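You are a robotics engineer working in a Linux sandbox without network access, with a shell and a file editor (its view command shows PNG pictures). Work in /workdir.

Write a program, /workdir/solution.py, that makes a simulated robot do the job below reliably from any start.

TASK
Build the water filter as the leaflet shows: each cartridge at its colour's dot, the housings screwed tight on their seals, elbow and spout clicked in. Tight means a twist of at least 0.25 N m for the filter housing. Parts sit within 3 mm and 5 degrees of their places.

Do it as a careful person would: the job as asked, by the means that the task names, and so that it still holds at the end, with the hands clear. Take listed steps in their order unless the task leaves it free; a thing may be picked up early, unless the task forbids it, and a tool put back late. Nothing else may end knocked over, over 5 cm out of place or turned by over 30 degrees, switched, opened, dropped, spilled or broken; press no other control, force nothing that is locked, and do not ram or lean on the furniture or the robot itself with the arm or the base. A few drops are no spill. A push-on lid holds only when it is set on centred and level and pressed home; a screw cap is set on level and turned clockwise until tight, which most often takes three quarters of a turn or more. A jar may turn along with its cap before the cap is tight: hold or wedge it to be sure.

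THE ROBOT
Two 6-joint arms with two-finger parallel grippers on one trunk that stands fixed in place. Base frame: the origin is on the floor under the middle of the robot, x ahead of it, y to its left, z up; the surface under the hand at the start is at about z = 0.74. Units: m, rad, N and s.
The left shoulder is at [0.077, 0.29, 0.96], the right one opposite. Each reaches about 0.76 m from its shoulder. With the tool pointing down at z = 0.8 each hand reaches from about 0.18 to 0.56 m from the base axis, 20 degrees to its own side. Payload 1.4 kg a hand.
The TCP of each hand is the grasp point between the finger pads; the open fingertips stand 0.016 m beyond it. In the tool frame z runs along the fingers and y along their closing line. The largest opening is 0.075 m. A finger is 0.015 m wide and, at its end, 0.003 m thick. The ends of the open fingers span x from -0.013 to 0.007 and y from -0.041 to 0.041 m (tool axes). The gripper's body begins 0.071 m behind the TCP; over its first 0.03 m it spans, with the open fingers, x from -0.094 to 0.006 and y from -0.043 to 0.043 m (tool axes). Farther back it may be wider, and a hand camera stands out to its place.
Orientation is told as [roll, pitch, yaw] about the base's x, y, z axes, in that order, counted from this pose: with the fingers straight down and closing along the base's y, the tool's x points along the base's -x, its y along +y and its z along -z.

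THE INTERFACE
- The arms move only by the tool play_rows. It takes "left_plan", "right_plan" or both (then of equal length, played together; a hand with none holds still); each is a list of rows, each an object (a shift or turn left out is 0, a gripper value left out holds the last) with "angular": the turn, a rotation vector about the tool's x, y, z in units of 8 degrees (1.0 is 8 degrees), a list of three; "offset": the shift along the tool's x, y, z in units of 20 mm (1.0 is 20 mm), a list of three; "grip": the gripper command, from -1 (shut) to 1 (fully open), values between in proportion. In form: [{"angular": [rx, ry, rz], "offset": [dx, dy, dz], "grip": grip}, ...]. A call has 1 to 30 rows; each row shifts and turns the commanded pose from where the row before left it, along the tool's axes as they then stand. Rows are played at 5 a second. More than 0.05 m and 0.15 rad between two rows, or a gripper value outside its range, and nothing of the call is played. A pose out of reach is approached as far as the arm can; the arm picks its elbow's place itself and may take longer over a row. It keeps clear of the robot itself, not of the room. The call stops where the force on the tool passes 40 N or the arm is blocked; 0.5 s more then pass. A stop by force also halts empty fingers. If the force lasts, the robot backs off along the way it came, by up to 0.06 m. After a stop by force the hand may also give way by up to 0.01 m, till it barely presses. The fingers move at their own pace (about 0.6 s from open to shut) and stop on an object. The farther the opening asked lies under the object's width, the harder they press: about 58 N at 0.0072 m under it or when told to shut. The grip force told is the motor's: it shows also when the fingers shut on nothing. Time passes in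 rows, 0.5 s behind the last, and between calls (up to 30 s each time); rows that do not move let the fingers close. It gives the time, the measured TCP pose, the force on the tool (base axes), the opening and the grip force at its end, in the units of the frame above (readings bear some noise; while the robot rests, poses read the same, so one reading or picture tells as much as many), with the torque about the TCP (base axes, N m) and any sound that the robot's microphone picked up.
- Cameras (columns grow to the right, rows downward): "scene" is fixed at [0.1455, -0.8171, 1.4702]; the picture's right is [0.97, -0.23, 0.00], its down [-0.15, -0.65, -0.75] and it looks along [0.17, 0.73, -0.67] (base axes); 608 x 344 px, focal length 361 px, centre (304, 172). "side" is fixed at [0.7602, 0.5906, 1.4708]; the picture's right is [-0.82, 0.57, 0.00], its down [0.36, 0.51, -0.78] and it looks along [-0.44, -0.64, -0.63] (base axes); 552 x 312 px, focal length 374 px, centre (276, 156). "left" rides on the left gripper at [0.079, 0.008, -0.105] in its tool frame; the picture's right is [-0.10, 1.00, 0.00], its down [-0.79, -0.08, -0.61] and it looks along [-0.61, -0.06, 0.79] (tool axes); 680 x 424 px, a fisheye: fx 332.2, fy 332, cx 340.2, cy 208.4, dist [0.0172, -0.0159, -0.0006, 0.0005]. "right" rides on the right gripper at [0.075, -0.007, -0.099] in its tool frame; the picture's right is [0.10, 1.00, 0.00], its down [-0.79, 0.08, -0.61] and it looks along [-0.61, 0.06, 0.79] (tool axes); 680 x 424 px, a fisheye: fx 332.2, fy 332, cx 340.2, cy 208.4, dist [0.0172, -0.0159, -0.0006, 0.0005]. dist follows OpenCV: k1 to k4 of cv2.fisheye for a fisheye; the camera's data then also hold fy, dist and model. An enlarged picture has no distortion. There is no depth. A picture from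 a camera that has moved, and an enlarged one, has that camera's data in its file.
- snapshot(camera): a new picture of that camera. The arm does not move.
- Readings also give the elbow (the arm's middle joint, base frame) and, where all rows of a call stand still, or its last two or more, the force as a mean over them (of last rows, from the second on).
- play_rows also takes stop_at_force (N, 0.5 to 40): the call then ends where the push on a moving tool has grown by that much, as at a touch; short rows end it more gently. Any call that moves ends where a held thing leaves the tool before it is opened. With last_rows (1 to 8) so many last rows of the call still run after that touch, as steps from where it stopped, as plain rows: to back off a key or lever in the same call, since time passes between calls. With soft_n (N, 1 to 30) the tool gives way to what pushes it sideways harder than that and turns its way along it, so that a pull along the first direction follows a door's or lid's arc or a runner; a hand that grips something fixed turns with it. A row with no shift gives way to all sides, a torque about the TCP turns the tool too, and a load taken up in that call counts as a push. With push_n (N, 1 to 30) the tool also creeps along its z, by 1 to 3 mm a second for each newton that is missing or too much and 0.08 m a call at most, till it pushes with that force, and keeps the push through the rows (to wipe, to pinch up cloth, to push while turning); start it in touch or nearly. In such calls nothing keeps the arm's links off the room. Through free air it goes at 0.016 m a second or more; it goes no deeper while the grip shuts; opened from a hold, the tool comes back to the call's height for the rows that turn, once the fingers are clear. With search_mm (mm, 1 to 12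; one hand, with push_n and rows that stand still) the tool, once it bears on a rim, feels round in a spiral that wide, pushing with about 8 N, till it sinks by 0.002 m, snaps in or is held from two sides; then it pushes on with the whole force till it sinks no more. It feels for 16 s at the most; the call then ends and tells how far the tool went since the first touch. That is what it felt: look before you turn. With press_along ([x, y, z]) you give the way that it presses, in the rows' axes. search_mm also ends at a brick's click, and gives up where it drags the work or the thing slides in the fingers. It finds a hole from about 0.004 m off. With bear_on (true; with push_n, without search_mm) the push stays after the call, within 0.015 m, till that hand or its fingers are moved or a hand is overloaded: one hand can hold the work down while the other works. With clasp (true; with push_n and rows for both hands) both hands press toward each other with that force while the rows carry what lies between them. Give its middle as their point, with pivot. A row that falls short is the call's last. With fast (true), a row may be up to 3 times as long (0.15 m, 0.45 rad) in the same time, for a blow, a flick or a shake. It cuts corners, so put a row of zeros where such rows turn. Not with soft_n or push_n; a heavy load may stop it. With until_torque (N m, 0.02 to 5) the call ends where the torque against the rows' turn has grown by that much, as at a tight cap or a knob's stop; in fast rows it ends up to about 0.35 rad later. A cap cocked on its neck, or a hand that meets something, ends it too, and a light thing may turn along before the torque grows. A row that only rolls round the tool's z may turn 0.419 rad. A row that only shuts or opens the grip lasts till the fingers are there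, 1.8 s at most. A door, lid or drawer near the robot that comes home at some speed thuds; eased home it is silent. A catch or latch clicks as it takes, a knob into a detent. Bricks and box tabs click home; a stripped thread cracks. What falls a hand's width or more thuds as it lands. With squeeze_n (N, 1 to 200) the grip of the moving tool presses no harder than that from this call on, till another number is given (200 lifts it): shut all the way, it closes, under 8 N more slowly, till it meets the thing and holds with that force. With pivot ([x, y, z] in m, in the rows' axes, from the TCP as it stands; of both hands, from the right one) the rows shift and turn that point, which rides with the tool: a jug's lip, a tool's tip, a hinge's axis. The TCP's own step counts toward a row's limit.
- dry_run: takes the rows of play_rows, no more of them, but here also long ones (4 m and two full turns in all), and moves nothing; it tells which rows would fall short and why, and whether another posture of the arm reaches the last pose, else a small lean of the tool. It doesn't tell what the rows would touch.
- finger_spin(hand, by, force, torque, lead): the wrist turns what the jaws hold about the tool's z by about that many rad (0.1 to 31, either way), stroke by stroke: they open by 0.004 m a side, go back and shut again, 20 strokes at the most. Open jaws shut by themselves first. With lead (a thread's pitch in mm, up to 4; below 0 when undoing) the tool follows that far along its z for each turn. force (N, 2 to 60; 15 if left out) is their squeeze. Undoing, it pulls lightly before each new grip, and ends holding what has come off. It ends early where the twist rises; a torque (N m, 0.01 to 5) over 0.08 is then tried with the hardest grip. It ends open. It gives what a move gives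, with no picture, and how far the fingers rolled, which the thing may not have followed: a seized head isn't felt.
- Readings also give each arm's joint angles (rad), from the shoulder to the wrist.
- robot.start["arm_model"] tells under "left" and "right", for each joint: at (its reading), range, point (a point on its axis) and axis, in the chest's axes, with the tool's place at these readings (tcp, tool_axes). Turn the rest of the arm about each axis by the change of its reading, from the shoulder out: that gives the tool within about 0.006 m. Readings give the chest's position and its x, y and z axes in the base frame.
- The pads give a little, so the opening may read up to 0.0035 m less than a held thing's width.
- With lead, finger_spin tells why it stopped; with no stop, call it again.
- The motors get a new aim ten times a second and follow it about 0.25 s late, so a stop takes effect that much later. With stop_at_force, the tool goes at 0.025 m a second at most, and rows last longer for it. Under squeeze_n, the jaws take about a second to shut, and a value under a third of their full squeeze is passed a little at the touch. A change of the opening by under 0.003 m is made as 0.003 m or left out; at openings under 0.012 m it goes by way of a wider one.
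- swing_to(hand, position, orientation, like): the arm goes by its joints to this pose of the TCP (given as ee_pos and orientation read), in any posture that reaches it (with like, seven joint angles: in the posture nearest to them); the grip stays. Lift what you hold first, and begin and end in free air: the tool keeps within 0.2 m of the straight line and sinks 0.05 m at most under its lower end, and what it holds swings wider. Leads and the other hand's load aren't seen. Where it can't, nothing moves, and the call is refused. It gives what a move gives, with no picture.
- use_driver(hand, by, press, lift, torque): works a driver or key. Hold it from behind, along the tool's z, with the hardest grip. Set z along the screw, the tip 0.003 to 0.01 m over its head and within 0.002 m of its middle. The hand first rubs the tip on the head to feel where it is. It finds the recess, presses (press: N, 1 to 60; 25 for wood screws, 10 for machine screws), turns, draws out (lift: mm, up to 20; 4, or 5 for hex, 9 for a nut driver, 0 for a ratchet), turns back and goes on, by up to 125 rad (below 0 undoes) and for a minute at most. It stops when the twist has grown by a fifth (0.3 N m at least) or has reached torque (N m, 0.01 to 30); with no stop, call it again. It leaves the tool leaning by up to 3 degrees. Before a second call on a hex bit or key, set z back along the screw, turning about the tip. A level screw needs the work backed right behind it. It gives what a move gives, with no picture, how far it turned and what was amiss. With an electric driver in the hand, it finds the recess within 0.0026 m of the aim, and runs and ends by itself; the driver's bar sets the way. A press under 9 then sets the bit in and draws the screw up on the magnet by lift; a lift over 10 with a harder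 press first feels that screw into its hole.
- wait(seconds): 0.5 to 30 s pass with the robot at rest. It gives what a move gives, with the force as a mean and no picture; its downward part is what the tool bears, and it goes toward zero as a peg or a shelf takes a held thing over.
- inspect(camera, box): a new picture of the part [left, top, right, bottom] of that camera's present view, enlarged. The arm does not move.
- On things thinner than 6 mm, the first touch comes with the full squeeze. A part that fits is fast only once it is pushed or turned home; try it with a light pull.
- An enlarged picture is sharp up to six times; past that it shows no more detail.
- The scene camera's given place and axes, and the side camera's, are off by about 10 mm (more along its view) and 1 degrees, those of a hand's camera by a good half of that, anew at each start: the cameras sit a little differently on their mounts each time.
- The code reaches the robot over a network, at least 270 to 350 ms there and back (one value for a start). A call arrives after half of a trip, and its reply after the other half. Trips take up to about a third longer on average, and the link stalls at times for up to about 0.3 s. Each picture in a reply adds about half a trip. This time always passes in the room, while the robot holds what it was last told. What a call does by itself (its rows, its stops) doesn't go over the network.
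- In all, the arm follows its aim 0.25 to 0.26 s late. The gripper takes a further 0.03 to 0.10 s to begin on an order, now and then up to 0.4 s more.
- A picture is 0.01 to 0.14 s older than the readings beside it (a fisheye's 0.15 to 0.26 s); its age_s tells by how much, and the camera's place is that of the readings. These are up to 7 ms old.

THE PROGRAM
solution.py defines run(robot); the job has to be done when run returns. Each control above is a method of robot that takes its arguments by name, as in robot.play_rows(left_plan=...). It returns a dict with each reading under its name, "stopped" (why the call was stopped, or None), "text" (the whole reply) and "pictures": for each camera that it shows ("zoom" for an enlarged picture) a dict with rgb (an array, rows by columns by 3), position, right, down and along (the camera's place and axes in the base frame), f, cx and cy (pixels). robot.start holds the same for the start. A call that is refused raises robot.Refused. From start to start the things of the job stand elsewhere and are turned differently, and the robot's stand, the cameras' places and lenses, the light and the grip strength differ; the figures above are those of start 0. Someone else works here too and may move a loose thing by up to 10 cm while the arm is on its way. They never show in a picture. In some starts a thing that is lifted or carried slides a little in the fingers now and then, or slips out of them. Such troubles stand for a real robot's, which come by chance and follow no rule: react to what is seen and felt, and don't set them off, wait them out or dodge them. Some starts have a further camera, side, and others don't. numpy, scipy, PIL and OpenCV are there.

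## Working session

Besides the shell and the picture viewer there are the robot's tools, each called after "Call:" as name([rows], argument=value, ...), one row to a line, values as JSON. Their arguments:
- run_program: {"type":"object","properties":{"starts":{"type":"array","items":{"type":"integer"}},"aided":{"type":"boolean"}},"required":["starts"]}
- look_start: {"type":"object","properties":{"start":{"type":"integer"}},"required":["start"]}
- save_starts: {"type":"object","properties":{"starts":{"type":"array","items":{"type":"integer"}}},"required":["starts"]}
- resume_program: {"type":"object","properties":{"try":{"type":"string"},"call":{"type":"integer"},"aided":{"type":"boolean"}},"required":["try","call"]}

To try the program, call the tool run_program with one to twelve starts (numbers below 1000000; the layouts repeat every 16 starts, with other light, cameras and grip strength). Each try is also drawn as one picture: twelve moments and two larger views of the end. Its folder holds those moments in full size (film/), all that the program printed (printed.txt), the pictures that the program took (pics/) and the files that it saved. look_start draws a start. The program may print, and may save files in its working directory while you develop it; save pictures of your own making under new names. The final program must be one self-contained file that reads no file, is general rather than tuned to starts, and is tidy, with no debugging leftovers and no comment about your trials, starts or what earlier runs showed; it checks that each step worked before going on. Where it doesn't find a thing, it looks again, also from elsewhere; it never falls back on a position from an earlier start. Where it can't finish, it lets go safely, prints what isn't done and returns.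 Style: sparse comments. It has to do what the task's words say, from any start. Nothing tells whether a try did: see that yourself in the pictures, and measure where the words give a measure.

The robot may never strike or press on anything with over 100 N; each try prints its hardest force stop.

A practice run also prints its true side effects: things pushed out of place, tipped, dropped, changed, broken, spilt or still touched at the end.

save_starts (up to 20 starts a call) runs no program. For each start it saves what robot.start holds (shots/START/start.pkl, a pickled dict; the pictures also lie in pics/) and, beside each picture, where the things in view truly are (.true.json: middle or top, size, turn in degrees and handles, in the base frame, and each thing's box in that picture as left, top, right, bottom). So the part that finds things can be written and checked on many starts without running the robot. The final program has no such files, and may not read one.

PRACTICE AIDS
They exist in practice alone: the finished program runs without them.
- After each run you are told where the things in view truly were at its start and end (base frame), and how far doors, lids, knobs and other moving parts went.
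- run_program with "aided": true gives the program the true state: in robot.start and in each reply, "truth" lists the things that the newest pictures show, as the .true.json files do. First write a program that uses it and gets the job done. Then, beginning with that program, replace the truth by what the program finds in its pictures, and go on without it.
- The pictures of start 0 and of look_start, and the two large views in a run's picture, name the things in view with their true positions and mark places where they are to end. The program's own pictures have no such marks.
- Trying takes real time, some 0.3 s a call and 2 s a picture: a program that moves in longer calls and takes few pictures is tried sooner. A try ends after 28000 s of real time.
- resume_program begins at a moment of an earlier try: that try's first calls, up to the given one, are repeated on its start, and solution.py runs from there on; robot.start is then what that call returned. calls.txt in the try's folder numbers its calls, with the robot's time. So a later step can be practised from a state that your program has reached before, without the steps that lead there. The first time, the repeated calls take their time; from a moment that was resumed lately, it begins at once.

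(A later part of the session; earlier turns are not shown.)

```bash
cd /workdir && ls -la . src tmp && wc -l src/*.py
```

```text
.:
total 100
drwxr-xr-x  8 agent agent  4096 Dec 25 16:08 .
drwxr-xr-x 22 root  root   4096 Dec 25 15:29 ..
-rw-r--r--  1 agent agent  1331 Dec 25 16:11 exp1.py
-rw-r--r--  1 agent agent    51 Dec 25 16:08 mk.sh
drwxr-xr-x  2 agent agent  4096 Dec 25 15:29 pics
drwxr-xr-x 29 agent agent  4096 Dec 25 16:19 runs
drwxr-xr-x 18 agent agent  4096 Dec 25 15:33 shots
-rw-r--r--  1 agent agent 53716 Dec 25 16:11 solution.py
drwxr-xr-x  2 agent agent  4096 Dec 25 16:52 src
drwxr-xr-x  3 agent agent  4096 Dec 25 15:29 start0
drwxr-xr-x  2 agent agent  4096 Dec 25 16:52 tmp

src:
total 124
drwxr-xr-x 2 agent agent  4096 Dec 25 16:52 .
drwxr-xr-x 8 agent agent  4096 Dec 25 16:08 ..
-rw-r--r-- 1 agent agent  5895 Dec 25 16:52 a_core.py
-rw-r--r-- 1 agent agent  3792 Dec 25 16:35 b_cam.py
-rw-r--r-- 1 agent agent 11735 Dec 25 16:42 c_edge.py
-rw-r--r-- 1 agent agent  4393 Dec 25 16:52 d_shapes.py
-rw-r--r-- 1 agent agent  2905 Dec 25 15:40 dev0.py
-rw-r--r-- 1 agent agent   264 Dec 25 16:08 dev1.py
-rw-r--r-- 1 agent agent 11341 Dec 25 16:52 e_arm.py
-rw-r--r-- 1 agent agent 10849 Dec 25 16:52 e_parts.py
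-rw-r--r-- 1 agent agent  5411 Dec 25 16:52 f_rig.py
-rw-r--r-- 1 agent agent  3794 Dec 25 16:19 g_cal.py
-rw-r--r-- 1 agent agent  9176 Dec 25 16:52 g_map.py
-rw-r--r-- 1 agent agent  6988 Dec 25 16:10 h_job.py
-rw-r--r-- 1 agent agent  8291 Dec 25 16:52 i_see.py
-rw-r--r-- 1 agent agent  4885 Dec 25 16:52 j_plan.py

tmp:
total 366840
drwxr-xr-x 2 agent agent      4096 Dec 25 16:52 .
drwxr-xr-x 8 agent agent      4096 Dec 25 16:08 ..
-rw-r--r-- 1 agent agent       804 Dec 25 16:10 b1.py
-rw-r--r-- 1 agent agent      2212 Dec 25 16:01 c1.py
-rw-r--r-- 1 agent agent       858 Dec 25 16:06 c2.py
-rw-r--r-- 1 agent agent      1307 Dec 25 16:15 c3.py
-rw-r--r-- 1 agent agent      2093 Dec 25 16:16 c4.py
-rw-r--r-- 1 agent agent      3013 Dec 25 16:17 c5.py
-rw-r--r-- 1 agent agent      3182 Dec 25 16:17 c6.py
-rw-r--r-- 1 agent agent      8917 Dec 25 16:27 c_edge_old.py
-rw-r--r-- 1 agent agent    259573 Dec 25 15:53 cal.pkl
-rw-r--r-- 1 agent agent      1304 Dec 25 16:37 d1.py
-rw-r--r-- 1 agent agent       896 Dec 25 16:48 d2.py
-rw-r--r-- 1 agent agent       121 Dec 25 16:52 d3.py
-rw-r--r-- 1 agent agent      1449 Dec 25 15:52 e1.py
-rw-r--r-- 1 agent agent       742 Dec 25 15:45 g1.py
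-rw-r--r-- 1 agent agent      1971 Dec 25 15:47 g2.py
-rw-r--r-- 1 agent agent      1153 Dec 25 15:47 g3.py
-rw-r--r-- 1 agent agent       254 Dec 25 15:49 g4.py
-rw-r--r-- 1 agent agent      2179 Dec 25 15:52 g5.py
-rw-r--r-- 1 agent agent      1407 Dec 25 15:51 g6.py
-rw-r--r-- 1 agent agent      4531 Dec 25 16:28 g7.py
-rw-r--r-- 1 agent agent      1465 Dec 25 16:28 geo.py
-rw-r--r-- 1 agent agent      4480 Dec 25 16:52 lib.py
-rw-r--r-- 1 agent agent   1796801 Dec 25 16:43 m.png
-rw-r--r-- 1 agent agent   2772176 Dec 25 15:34 m0.png
-rw-r--r-- 1 agent agent   2796244 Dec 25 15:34 m1.png
-rw-r--r-- 1 agent agent   3373072 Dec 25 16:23 m_cart.png
-rw-r--r-- 1 agent agent   3233926 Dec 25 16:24 m_elbow.png
-rw-r--r-- 1 agent agent   2816165 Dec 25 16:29 m_hous.png
-rw-r--r-- 1 agent agent   3492674 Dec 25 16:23 m_seal.png
-rw-r--r-- 1 agent agent   3615622 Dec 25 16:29 m_spout.png
-rw-r--r-- 1 agent agent       609 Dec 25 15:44 mont.py
-rw-r--r-- 1 agent agent       612 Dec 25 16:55 o1
-rw-r--r-- 1 agent agent       929 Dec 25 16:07 o1.py
-rw-r--r-- 1 agent agent       576 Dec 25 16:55 o2
-rw-r--r-- 1 agent agent       561 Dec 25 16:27 p1.py
-rw-r--r-- 1 agent agent       538 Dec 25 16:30 p2.py
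-rw-r--r-- 1 agent agent       612 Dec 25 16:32 p3.py
-rw-r--r-- 1 agent agent       335 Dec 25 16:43 p4.py
-rw-r--r-- 1 agent agent       929 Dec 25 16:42 p5.py
-rw-r--r-- 1 agent agent      1084 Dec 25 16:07 s1.py
-rw-r--r-- 1 agent agent  23127543 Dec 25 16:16 sight.pkl
-rw-r--r-- 1 agent agent       807 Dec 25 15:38 t1.py
-rw-r--r-- 1 agent agent       912 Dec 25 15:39 t2.py
-rw-r--r-- 1 agent agent      1343 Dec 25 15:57 t3.py
-rw-r--r-- 1 agent agent      1204 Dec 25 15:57 t4.py
-rw-r--r-- 1 agent agent 328163624 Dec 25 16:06 w7.pkl
-rw-r--r-- 1 agent agent       452 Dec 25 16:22 z1.py
  176 src/a_core.py
   81 src/b_cam.py
  252 src/c_edge.py
   96 src/d_shapes.py
   58 src/dev0.py
    6 src/dev1.py
  250 src/e_arm.py
  237 src/e_parts.py
  117 src/f_rig.py
   85 src/g_cal.py
  183 src/g_map.py
  145 src/h_job.py
  157 src/i_see.py
   87 src/j_plan.py
 1930 total
```

```bash
cd /workdir && cat src/a_core.py src/b_cam.py
```

```text
from itertools import islice

import cv2
import numpy as np
from scipy.ndimage import maximum_filter1d, minimum_filter1d
from scipy.spatial.transform import Rotation

TABLE = 0.74
EX, EY, EZ = np.eye(3)
DOWN = np.diag([-1.0, 1.0, -1.0])
HANDS = ('left', 'right')


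# ---------------------------------------------------------------- geometry

def unit(v):
    v = np.asarray(v, float)
    return v / (np.linalg.norm(v, axis=-1, keepdims=True) + 1e-12)


def norm(v):
    return float(np.linalg.norm(v))


def dot(a, b):
    return (a * b).sum(-1)


def rot(v):
    v = np.asarray(v, float)
    if v.ndim == 1:
        return cv2.Rodrigues(v.reshape(3, 1))[0]
    return Rotation.from_rotvec(v.reshape(-1, 3)).as_matrix().reshape(v.shape + (3,))


def rotvec(R):
    return Rotation.from_matrix(R[..., :3, :3]).as_rotvec()


def pose(R=None, p=(0, 0, 0)):
    R, p = np.eye(3) if R is None else np.asarray(R, float), np.asarray(p, float)
    T = np.zeros(np.broadcast_shapes(R.shape[:-2], p.shape[:-1]) + (4, 4))
    T[..., :3, :3], T[..., :3, 3], T[..., 3, 3] = R, p, 1
    return T


def shift(p):
    return pose(None, p)


def spin(angle, axis=EZ):
    return pose(rot(np.asarray(angle, float)[..., None] * axis))


def inv(T):
    R = np.swapaxes(T[..., :3, :3], -1, -2)
    return pose(R, -(R @ T[..., :3, 3:])[..., 0])


def apply(T, p):
    """Points under a pose; several poses put their index first."""
    p = np.asarray(p, float)
    turned = p @ np.swapaxes(T[..., :3, :3], -1, -2)
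    return turned + (T[..., :3, 3] if p.ndim == 1 else T[..., None, :3, 3])


def wrap(a):
    return (a + np.pi) % (2 * np.pi) - np.pi


def nudge(x):
    """A pose from a shift and a rotation vector."""
    return pose(rot(x[3:6]), x[:3])


def frame(z, x, p=(0, 0, 0)):
    """The pose with this z axis whose x axis lies nearest to x."""
    z = unit(z)
    y = unit(np.cross(z, x))
    x = np.cross(y, z)
    return pose(np.stack(np.broadcast_arrays(x, y, z), -1), p)


def tool_down(p, yaw=0.0, pitch=0.0):
    """Fingers down; a positive pitch swings them forward, away from the camera."""
    return shift(p) @ spin(yaw) @ spin(pitch, -EY) @ pose(DOWN)


def blend(A, B, t):
    t = np.asarray(t, float)[..., None]
    R = A[:3, :3] @ rot(t * rotvec(A[:3, :3].T @ B[:3, :3]))
    return pose(R, A[:3, 3] + t * (B[:3, 3] - A[:3, 3]))


def gap(A, B):
    """Distance and angle between two poses."""
    return norm(A[:3, 3] - B[:3, 3]), norm(rotvec(A[:3, :3].T @ B[:3, :3]))


def angle_about(axis, a, b):
    return np.arctan2(dot(axis, np.cross(a, b)), dot(a, b) - dot(axis, a) * dot(axis, b))


def turned(v, axis, angle):
    c, s = np.cos(angle)[..., None], np.sin(angle)[..., None]
    return v * c + np.cross(axis, v) * s + axis * dot(axis, v)[..., None] * (1 - c)


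def ramp(x, low, high):
    return np.clip((x - low) / (high - low), 0, 1)


def grid(*values):
    return [g.ravel() for g in np.meshgrid(*values, indexing='ij')]


class Chain:
    """Kinematics of one arm: a yaw, three parallel pitches and a two-axis wrist."""
    USED = [0, 1, 3, 4, 5, 6]

    def __init__(self, model, chest):
        pick = lambda key: np.array(model[key], float)[self.USED]
        self.q0, self.limits = pick('at'), pick('range')
        self.point = apply(chest, pick('point'))
        self.axis = unit(pick('axis') @ chest[:3, :3].T)
        R = Rotation.from_matrix(np.array(model['tool_axes']).T).as_matrix()
        self.home = chest @ pose(R, model['tcp'])
        self.wrist = self.point[5] + self.axis[5] * (self.axis[5] @ (self.point[4] - self.point[5]))

    def frames(self, q):
        out, T = [], np.eye(4)
        for i in range(6):
            R = rot((q[..., i, None] - self.q0[i]) * self.axis[i])
            T = T @ pose(R, self.point[i] - R @ self.point[i])
            out.append(T)
        return out

    def fk(self, q):
        return self.frames(np.asarray(q, float))[-1] @ self.home

    def axes(self, q):
        """A point on each joint's axis, and the axis."""
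        F = np.stack(self.frames(q), -3)
        turn = lambda v: (F[..., :3, :3] @ v[:, :, None])[..., 0]
        return turn(self.point) + F[..., :3, 3], turn(self.axis)

    def jacobian(self, q, at):
        points, axes = self.axes(q)
        return np.hstack([np.cross(axes, at - points), axes]).T

    def ik(self, T):
        """Elbow-up joint angles; not a number where the pose is too far away."""
        ax, pt, n = self.axis, self.point, self.axis[1]
        G = T @ inv(self.home)
        wrist = apply(G, self.wrist) - pt[0]
        yaw = angle_about(ax[0], self.wrist - pt[0], wrist)
        wrist, z, x = (turned(v, ax[0], -yaw) for v in (wrist, G[..., :3, :3] @ ax[5], G[..., :3, :3] @ ax[4]))
        sense = np.sign(np.cross(ax[4], ax[5]) @ n)
        side = sense * (np.arcsin(np.clip(z @ n, -1, 1)) - np.arcsin(ax[5] @ n))
        total = angle_about(n, turned(ax[5], ax[4], side), z)
        roll = angle_about(ax[5], ax[4], turned(turned(x, n, -total), ax[4], -side))
        flat = lambda v: v - n * dot(n, v)[..., None]
        goal = flat(wrist + pt[0] + turned(pt[3] - self.wrist, n, total) - pt[1])
        upper, fore = flat(pt[2] - pt[1]), flat(pt[3] - pt[2])
        c = (dot(goal, goal) - upper @ upper - fore @ fore) / (2 * norm(upper) * norm(fore))
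        bend = angle_about(n, upper, fore)
        elbow = np.sign(bend) * np.arccos(np.where(np.abs(c) > 1, np.nan, c)) - bend
        lift = angle_about(n, upper + turned(fore, n, elbow), goal)
        d = np.stack([yaw, lift, elbow, total - lift - elbow, side, roll], -1)
        mid = self.limits.mean(1)
        return mid + wrap(self.q0 + d - mid)

    def margin(self, q):
        """Least distance of a joint from its end (rad); negative where out of reach."""
        room = np.minimum(q - self.limits[:, 0], self.limits[:, 1] - q) - [0, 0, 0.3, 0, 0.15, 0]
        return np.nan_to_num(room.min(-1), nan=-1.0)


# ---------------------------------------------------------------- pictures

class View:
    """A picture with its lens; T is the camera's pose as read."""

    def __init__(self, pic):
        self.rgb = np.asarray(pic['rgb'])
        self.h, self.w = self.rgb.shape[:2]
        self.f = np.array([pic['f'], pic.get('fy', pic['f'])], float)
        self.c = np.array([pic['cx'], pic['cy']], float) - 0.5
        self.k = np.array(pic['dist'], float) if pic.get('model') == 'fisheye' else None
        R = np.array([pic['right'], pic['down'], pic['along']], float).T
        self.T = pose(Rotation.from_matrix(R).as_matrix(), pic['position'])
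        self.zoom = max(1.0, self.f[0] / 332) if self.k is None else 1.0
        self.soft = cv2.GaussianBlur(self.rgb.astype(np.float32), (0, 0), 0.7)
        self.blocked = np.full((self.h, self.w), 9.0, np.float32)
        self.cache = {}

    def slopes(self, blur):
        if blur not in self.cache:
            img = cv2.GaussianBlur(self.soft, (0, 0), blur)
            gx, gy = (cv2.Sobel(img, cv2.CV_32F, a, 1 - a, scale=blur / 4) for a in (1, 0))
            self.cache[blur] = gx, gy, img.mean(2)
        return self.cache[blur]

    def edges(self):
        """The strength of sharp edges round each pixel, as a tensor of their directions."""
        if 'edges' not in self.cache:
            gx, gy = (cv2.Sobel(self.soft, cv2.CV_32F, a, 1 - a, scale=0.25) for a in (1, 0))
            tensor = np.dstack([(gx * gx).mean(2), (gx * gy).mean(2), (gy * gy).mean(2)])
            size = tensor[..., 0] + tensor[..., 2] + 1e-6
            sharp = np.sqrt(size) - cv2.erode(np.sqrt(size), np.ones((5, 5), np.uint8))
            worth = ramp(sharp / (0.7 + self.grain() + 0.01 * self.soft.mean(2)), 0.6, 2.5)
            self.cache['edges'] = cv2.GaussianBlur(tensor * (worth / size)[..., None], (0, 0), 1.5)
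        return self.cache['edges']

    def grain(self):
        if 'grain' not in self.cache:
            step = self.soft[::5, 2:] - self.soft[::5, :-2]
            self.cache['grain'] = float(np.sqrt(np.median((step * step).mean(-1))))
        return self.cache['grain']

    def clear(self, uv, depth):
        """Whether points lie in the picture and nothing known stands before them."""
        u, v = np.round(uv[..., 0]).astype(int), np.round(uv[..., 1]).astype(int)
        ok = (u > 2) & (v > 2) & (u < self.w - 3) & (v < self.h - 3)
        if self.k is not None:
            ok &= np.linalg.norm(uv - self.c, axis=-1) < 1.06 * self.f[0]
        return ok & (depth < self.blocked[np.clip(v, 0, self.h - 1), np.clip(u, 0, self.w - 1)])

    def bend(self, th):
        t = th * th
        return th * (1 + t * (self.k[0] + t * (self.k[1] + t * (self.k[2] + t * self.k[3]))))

    def pixel(self, p):
        """Pixels of points in the camera's frame."""
        if self.k is None:
            return self.c + self.f * p[..., :2] / np.maximum(p[..., 2:], 1e-4)
        r = np.hypot(p[..., 0], p[..., 1]) + 1e-12
        th = np.arctan2(r, p[..., 2])
        d = np.where(th < 1.4, self.bend(np.minimum(th, 1.4)), 3.0)
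        return self.c + self.f * p[..., :2] * (d / r)[..., None]

    def ray(self, uv):
        m = (np.asarray(uv, float) - self.c) / self.f
        if self.k is None:
            return unit(np.concatenate([m, np.ones_like(m[..., :1])], -1))
        d = np.linalg.norm(m, axis=-1, keepdims=True) + 1e-12
        th = d.copy()
        for _ in range(6):
            th = th + (d - self.bend(th))
        return np.concatenate([m / d * np.sin(th), np.cos(th)], -1)

    def project(self, p):
        return self.pixel(apply(inv(self.T), p))

    def on_plane(self, uv, z):
        d = self.ray(uv) @ self.T[:3, :3].T
        return self.T[:3, 3] + d * (z - self.T[2, 3]) / np.minimum(d[..., 2:], -1e-3)
```

```bash
cd /workdir && cat src/c_edge.py src/d_shapes.py
```

```text
# ---------------------------------------------------------------- outlines

ANY = np.zeros(3)
LIGHT = np.ones(3) / 3
DARK = -LIGHT
RED = np.array([0.8, -1.3, 0.5])
GREEN = np.array([-0.6, 1.0, -0.4])
BLUE = np.array([-0.7, -0.3, 1.0])
WOOD = np.array([-0.4, 1.4, -1.0])


class Outline:
    """Edge points of a shape: place, tangent, outward way, and the tint of the inner side.

    Faint edges (of chrome or clear plastic) are known by being the outermost sharp ones.
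    """

    def __init__(self, eye):
        self.eye, self.parts, self.solids, self.faint = np.asarray(eye, float), [], [], False

    def add(self, p, tangent, out, tint, keep=True):
        p = np.atleast_2d(p)
        cols = [np.broadcast_to(a, p.shape) for a in (p, tangent, out, tint)]
        keep = np.broadcast_to(keep, len(p))[:, None]
        self.parts.append(np.hstack(cols + [keep, np.full((len(p), 1), self.faint)]))

    def circle(self, c, r, tint, n=24, axis=EZ, side=None, hole=False):
        """side: 'near' or 'far' keeps the half that does or doesn't face the eye."""
        u = unit(np.cross(axis, EY if abs(axis[1]) < 0.9 else EX))
        a = (np.arange(n)[:, None] + 0.5) * 2 * np.pi / n
        out = np.cos(a) * u + np.sin(a) * np.cross(axis, u)
        p = np.asarray(c) + r * out
        facing = np.sum(unit(self.eye - p) * out, 1)
        keep = {None: True, 'near': facing > 0, 'far': facing <= 0}[side]
        tangent = np.cross(axis, out)
        self.add(p, tangent, -out if hole else out, tint, keep)
        return p, out, facing

    def flanks(self, a, b, r, tint, n=6):
        a, b = np.asarray(a, float), np.asarray(b, float)
        axis = unit(b - a)
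        e = self.eye - a
        e = e - axis * (axis @ e)
        c = min(r / (norm(e) + 1e-9), 1.0)
        t = (np.arange(n)[:, None] + 0.5) / n
        for s in (1, -1):
            out = c * unit(e) + s * np.sqrt(1 - c * c) * np.cross(axis, unit(e))
            self.add(a + t * (b - a) + r * out, axis, out, tint, c < 1)

    def rim(self, c, r, axis, tint, n=24, inner=None):
        """The end of a cylinder, axis outward: its outline, and with inner the edge before its face."""
        axis = np.asarray(axis, float)
        seen = (self.eye - c) @ axis > 0
        p, out, facing = self.circle(c, r, tint, n, axis, 'far' if seen else 'near')
        if not seen:
            self.parts[-1][:, 6:9] = unit(out + axis)
        if inner is not None:
            self.add(p, np.cross(axis, out), out, inner, seen & (facing > 0))

    def solid(self, a, b, r):
        self.solids.append((np.asarray(a, float), np.asarray(b, float), r))

    def table(self):
        rows = np.vstack(self.parts)
        for a, b, r in self.solids:
            rows[hidden(rows[:, :3], self.eye, a, b, r), 12] = 0
        return rows


def hidden(p, eye, a, b, r):
    """Whether the cylinder from a to b lies between the points and the eye."""
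    length = norm(b - a)
    axis = (b - a) / length
    o, d = p - a, eye - p
    oz, dz = o @ axis, d @ axis
    o, d = o - oz[:, None] * axis, d - dz[:, None] * axis
    A, B, C = (d * d).sum(1) + 1e-12, (o * d).sum(1), (o * o).sum(1) - r * r
    root = np.sqrt(np.maximum(B * B - A * C, 0))
    dz = np.where(abs(dz) < 1e-9, 1e-9, dz)
    z0, z1 = -oz / dz, (length - oz) / dz
    lo = np.maximum(np.maximum((-B - root) / A, np.minimum(z0, z1)), 0)
    hi = np.minimum(np.minimum((-B + root) / A, np.maximum(z0, z1)), 1)
    return hi - lo > 0.004


def sample(img, uv):
    uv = np.asarray(uv, np.float32)
    flat = uv.reshape(-1, 2)
    pad = -len(flat) % 1024
    grid = np.vstack([flat, np.zeros((pad, 2), np.float32)]).reshape(-1, 1024, 2)
    got = cv2.remap(img, grid[..., 0], grid[..., 1], cv2.INTER_LINEAR, borderMode=cv2.BORDER_REPLICATE)
    return got.reshape(-1, *img.shape[2:])[:len(flat)].reshape(uv.shape[:-1] + img.shape[2:])


def place_outline(view, X, rows):
    """Pixels and outward normals of an outline whose shape stands at X in the camera's frame."""
    p = apply(X, rows[:, :3])
    uv = view.pixel(p)
    t = unit(view.pixel(p + 1e-4 * rows[:, 3:6] @ X[:3, :3].T) - uv)
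    n = np.stack([t[:, 1], -t[:, 0]], 1)
    out = view.pixel(p + 1e-4 * rows[:, 6:9] @ X[:3, :3].T) - uv
    n *= np.where((n * out).sum(1) < 0, -1, 1)[:, None]
    ok = (rows[:, 12] > 0) & (p[:, 2] > 0.02) & view.clear(uv, np.linalg.norm(p, axis=1))
    return uv, n, ok


def contrast(step, level, tint):
    """Strength of a colour step (inner minus outer), in the sense that the tint asks for."""
    plain = np.abs(tint).sum(-1) == 0
    return np.where(plain, np.sqrt((step * step).mean(-1)), (step * tint).sum(-1)) / (level + 25)


def edge_peaks(view, uv, n, rows, reach):
    """Edges along each point's normal, in half pixels: their exact shifts, and their worth from 0 to 1."""
    half = int(2 * reach) + 15
    s = np.arange(-half, half + 1) / 2
    t = np.stack([-n[:, 1], n[:, 0]], 1)
    line = uv[:, None] + s[None, :, None] * n[:, None]
    along = (-1.5, 0, 1.5) if view.zoom < 2 else (-3, -1.5, 0, 1.5, 3)
    prof = sum(sample(view.soft, line + k * t[:, None]) for k in along) / len(along)
    step, s = prof[:, :-4] - prof[:, 4:], s[2:-2]
    level = (prof[:, :-4] + prof[:, 4:]).mean(-1) / 2
    g = contrast(step, level, rows[:, None, 9:12])
    raw, worth = g * (level + 25), 0.8 * ramp(g, 0.015, 0.07) + 0.2 * ramp(g, 0.07, 0.25)
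    faint = rows[:, 13] > 0
    if faint.any():
        sharp = raw[faint] - minimum_filter1d(raw[faint], 15, axis=1)
        beyond = np.roll(maximum_filter1d(sharp, 9, axis=1), -9, axis=1)
        noise = 0.5 + 0.6 * view.grain()
        worth[faint] = ramp(sharp / noise, 0.8, 2.5) * (1 - 0.7 * ramp(beyond / (noise + 0.15 * sharp), 1, 2))
    a, b, c = raw[:, 11:-13], raw[:, 12:-12], raw[:, 13:-11]
    fine = np.clip(0.5 * (a - c) / np.minimum(a - 2 * b + c, -1e-6), -0.5, 0.5)
    return s[12:-12] + 0.5 * fine, worth[:, 12:-12] * (b >= a) * (b >= c)


def best_edges(shifts, worth, expected, reach):
    i = (worth * np.exp(-0.7 * ((shifts - expected) / reach) ** 2)).argmax(1)
    return shifts[np.arange(len(i)), i], worth[np.arange(len(i)), i]


def best_motion(worth, J, reach, rng):
    """The parameter step, in prior deviations, under which most points come to lie on edges."""
    _, size, ways = np.linalg.svd(J / np.sqrt(len(J)), full_matrices=False)
    ways, size = ways[size > 0.15], size[size > 0.15]
    moves, index = (2 * J @ ways.T).astype(np.float32), np.arange(len(J))
    width = worth.shape[1]
    mean, root = np.zeros(len(ways)), np.diag(np.minimum(1, 0.5 * reach / size))
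    for blur in np.geomspace(max(reach / 6, 1), 0.7, 6):
        near = np.exp(-0.5 * (np.arange(-int(5 * blur), int(5 * blur) + 1) / (2 * blur)) ** 2)
        padded = np.pad(worth, ((0, 0), (len(near) // 2,) * 2)).astype(np.float32)
        table = np.max([padded[:, k:k + width] * w for k, w in enumerate(near)], 0)
        table[:, [0, -1]] = 0
        u = mean + rng.normal(size=(700, len(ways))) @ root.T
        at = np.clip(u.astype(np.float32) @ moves.T + width / 2, 0, width - 1).astype(int)
        best = u[np.argsort(0.004 * dot(u, u) - table[index, at].mean(1))[:25]]
        mean = best[:12].mean(0)
        root = np.linalg.cholesky(np.atleast_2d(np.cov(best.T)) + np.diag(np.minimum(0.4 * blur / size, 0.3) ** 2))
    return best[:3].mean(0) @ ways


def edge_scores(view, uv, n, tint, blur):
    """How well each outline point lies on an edge, from 0 to 1."""
    gx, gy, level = view.slopes(blur)
    step = -(sample(gx, uv) * n[..., :1] + sample(gy, uv) * n[..., 1:])
    return np.clip(contrast(step, sample(level, uv), tint), -0.05, 0.15) / 0.15


class Fit:
    """Parameters x that lay outlines on pictures.

    terms: (view, outline for an eye, the shape's pose in the camera's frame for x);
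    spread: the prior deviation of each parameter from zero.
    """

    def __init__(self, terms, spread, x=None):
        self.terms, self.spread = terms, np.asarray(spread, float)
        self.x = np.zeros(len(self.spread)) if x is None else np.array(x, float)
        self.info = np.zeros((len(self.x),) * 2)
        self.share, self.count = 0.0, 0

    def outlines(self):
        for view, shape, place in self.terms:
            X = place(self.x)
            rows = shape(inv(X)[:3, 3])
            uv, n, ok = place_outline(view, X, rows)
            yield view, place, rows[ok], uv[ok], n[ok]

    def misses(self, view, place, p, uv, n):
        """How far points lie beyond their marks, and how that changes with the parameters."""
        h = np.minimum(self.spread, 0.01) * 0.01
        X = np.array([place(self.x + d) for d in np.vstack([0 * h, np.diag(h)])])
        r = dot(view.pixel(apply(X, p)) - uv, n)
        return r[0], (r[1:] - r[0]).T / h

    def solve(self, marks, scale):
        r, J = (np.concatenate(each) for each in zip(*(self.misses(*mark[:-1]) for mark in marks)))
        weight = np.concatenate([mark[-1] for mark in marks])
        dx = np.zeros_like(self.x)
        for s in scale * np.array([2.0, 1.5, 1.0, 1.0, 1.0, 1.0]):
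            w = weight / (1 + ((r + J @ dx) / s) ** 2) ** 2 / 1.5 ** 2
            self.info = J.T @ (J * w[:, None])
            dx = -np.linalg.solve(self.info + np.diag(self.spread ** -2), J.T @ (w * r) + self.x / self.spread ** 2)
        self.x = self.x + dx
        return r + J @ dx, weight

    def coarse(self, reach, blur=2.0, together=False):
        """Shifts the outline over each picture to where it lies on the most edges."""
        s = np.arange(-reach, reach + 1e-6, blur)
        shifts = np.stack(grid(s, s), 1)
        seen = [item for item in self.outlines() if len(item[2]) >= 8]
        scores = [edge_scores(view, uv + view.zoom * shifts[:, None], n, rows[:, 9:12], blur * view.zoom).mean(1)
                  * (1 - 0.2 * dot(shifts, shifts) / reach ** 2) for view, _, rows, uv, n in seen]
        if together:
            scores = [np.mean(scores, 0)] * len(seen)
        if seen:
            self.solve([(view, place, rows[:, :3], uv + view.zoom * shifts[score.argmax()], n, np.ones(len(rows)))
                        for (view, place, rows, uv, n), score in zip(seen, scores)], 3.0)
        return self

    def search(self, reach):
        """Tries many poses in each picture, up to about this many pixels off."""
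        marks, rng = [], np.random.default_rng(0)
        for view, place, rows, uv, n in self.outlines():
            if len(rows) >= 8:
                shifts, worth = edge_peaks(view, uv, n, rows, reach * view.zoom)
                J = self.misses(view, place, rows[:, :3], uv, n)[1] * self.spread
                expected = J @ best_motion(worth, J, reach * view.zoom, rng)
                d, weight = best_edges(shifts, worth, expected[:, None], 1.5)
                marks.append((view, place, rows[:, :3], uv + d[:, None] * n, n, weight * (np.abs(d - expected) < 3)))
        if marks:
            self.solve(marks, 0.5 * reach)
            self.solve(marks, 2.0)
        return self

    def refine(self, reaches=(6, 4, 3, 2, 2)):
        for reach in reaches:
            marks = []
            for view, place, rows, uv, n in self.outlines():
                if len(rows) < 4:
                    continue
                far = reach * view.zoom ** 0.5
                d, weight = best_edges(*edge_peaks(view, uv, n, rows, far), 0, far)
                marks.append((view, place, rows[:, :3], uv + d[:, None] * n, n, weight))
            if not marks:
                self.share, self.count = 0.0, 0
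                return self
            r, weight = self.solve(marks, max(0.3 * reach, 0.7))
        self.count = len(r)
        self.share = float(np.mean(np.minimum(2 * weight, 1) * (np.abs(r) < 1.2)))
        return self


# ---------------------------------------------------------------- the parts

PLATE = np.array([0.175, 0.055, 0.028])
SEATS = np.array([[-0.092, 0.008, 0], [0, 0.008, 0], [0.092, 0.008, 0]])
PORTS = {'elbow': np.array([-0.152, 0.008, 0]), 'spout': np.array([0.152, 0.008, 0])}
BOSS_R, BOSS_TOP, PEG_R, PEG_TOP = 0.0237, 0.042, 0.0068, 0.06
PORT_R, PORT_TOP, DOT_Y = 0.0108, 0.046, -0.038

# Finger: depth z, thickness, and how far it flares away from the camera.
FINGER = np.array([[0.0154, 0.0022, -0.005], [0.011, 0.0033, -0.0087], [0.003, 0.0047, -0.0173],
                   [-0.005, 0.0061, -0.024], [-0.013, 0.0077, -0.0302], [-0.027, 0.0136, -0.0412],
                   [-0.042, 0.0199, -0.06], [-0.056, 0.026, -0.097], [-0.071, 0.027, -0.097]])
FINGER_FRONT = 0.006


def finger_outline(eye, width):
    o = Outline(eye)
    z = np.linspace(0.0135, -0.04, 30)
    at = lambda z, col: np.interp(-z, -FINGER[:, 0], FINGER[:, col])
    for s in (1, -1):
        front = np.stack([0 * z + FINGER_FRONT, s * (width / 2 + at(z, 1)), z], 1)
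        far = np.stack([at(z, 2), s * (width / 2 + 0.035 * (0.016 - z)), z], 1)[:24]
        o.add(front, unit(np.gradient(front, axis=0)), s * EY, DARK)
        o.add(far, unit(np.gradient(far, axis=0)), -s * EY, DARK)
        o.add([[0.005, s * (width / 2 + t), FINGER[0, 0]] for t in np.linspace(0.0006, 0.0016, 4)], EY, EZ, DARK)
    return o.table()


def block(view, X, corners, grow=3):
    """Notes that the hull of these points hides what lies behind it."""
    p = apply(X, corners)
    if p[:, 2].min() < 0.005:
        return
    mask = np.zeros((view.h, view.w), np.uint8)
    hull = cv2.convexHull(np.clip(view.pixel(p), -3000, 3000).astype(np.int32))
    cv2.fillConvexPoly(mask, hull, 1)
    cv2.polylines(mask, [hull], True, 1, int(2 * grow * view.zoom) + 1)
    depth = np.linalg.norm(p, axis=1).mean() - 0.012
    view.blocked = np.where(mask > 0, np.minimum(view.blocked, depth), view.blocked)


def block_gripper(view, X, width):
    for s in (1, -1):
        for pair in zip(FINGER[:-1], FINGER[1:]):
            block(view, X, [[x, s * (width / 2 + y), z] for z, t, far in pair
                            for x in (FINGER_FRONT, far) for y in (0, t)])
    for y in np.arange(-0.06, 0.06, 0.02):
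        block(view, X, [[x, y + d, z] for x in (0.008, -0.09) for d in (0, 0.02) for z in (-0.056, -0.095)])


def block_balls(view, places, radii):
    corners = np.stack(grid(*[[-0.6, 0.6]] * 3), 1)
    for place, r in zip(places, radii):
        block(view, inv(view.T), place + r * np.vstack([corners, np.eye(3), -np.eye(3)]))


def plate_edges(o):
    half, bevel = PLATE * [1, 1, 0.5], 0.005
    middle = EZ * half[2]
    for a, n in ((0, 30), (1, 10)):
        b, axis = 1 - a, np.eye(3)[a]
        for sb in (1, -1):
            for sz in (1, -1):
                p = np.zeros((n, 3))
                p[:, a] = np.linspace(-1, 1, n) * (half[a] - 0.012)
                p[:, b], p[:, 2] = sb * (half[b] - bevel), sz * (half[2] - bevel)
                e = (o.eye - middle - p[0]) * (1 - axis)
                k = min(bevel / norm(e), 1.0)
                outs = [k * unit(e) + s * np.sqrt(1 - k * k) * np.cross(axis, unit(e)) for s in (1, -1)]
                out = max(outs, key=lambda v: min(v[b] * sb, v[2] * sz))
                o.add(p + middle + bevel * out, axis, out, LIGHT, min(out[b] * sb, out[2] * sz) >= 0)


def base_outline(eye, covered=(0, 0, 0)):
    """covered: for each seat, how many of its three parts are on."""
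    o = Outline(eye)
    plate_edges(o)
    top = EZ * PLATE[2]
    for seat, parts in zip(SEATS, covered):
        o.circle([seat[0], DOT_Y, PLATE[2]], 0.0085, DARK, 14)
        if parts < 3:
            o.rim(seat + EZ * BOSS_TOP, BOSS_R - 0.0005, EZ, ANY, 24)
        if parts == 0:
            o.flanks(seat + top, seat + EZ * BOSS_TOP, BOSS_R, DARK, 3)
            o.rim(seat + top, BOSS_R - 0.0003, -EZ, DARK, 24)
        o.solid(seat + top, seat + EZ * BOSS_TOP, BOSS_R - 0.001)
        o.solid(seat + top, seat + EZ * PEG_TOP, PEG_R)
    for name, tint in (('elbow', BLUE), ('spout', ANY)):
        port = PORTS[name]
        o.rim(port + EZ * PORT_TOP, PORT_R, EZ, tint, 20)
        o.flanks(port + top, port + EZ * PORT_TOP, PORT_R, tint, 4)
        o.rim(port + top, PORT_R, -EZ, tint, 20)
        o.solid(port + top, port + EZ * PORT_TOP, PORT_R - 0.0005)
    return o.table()
```

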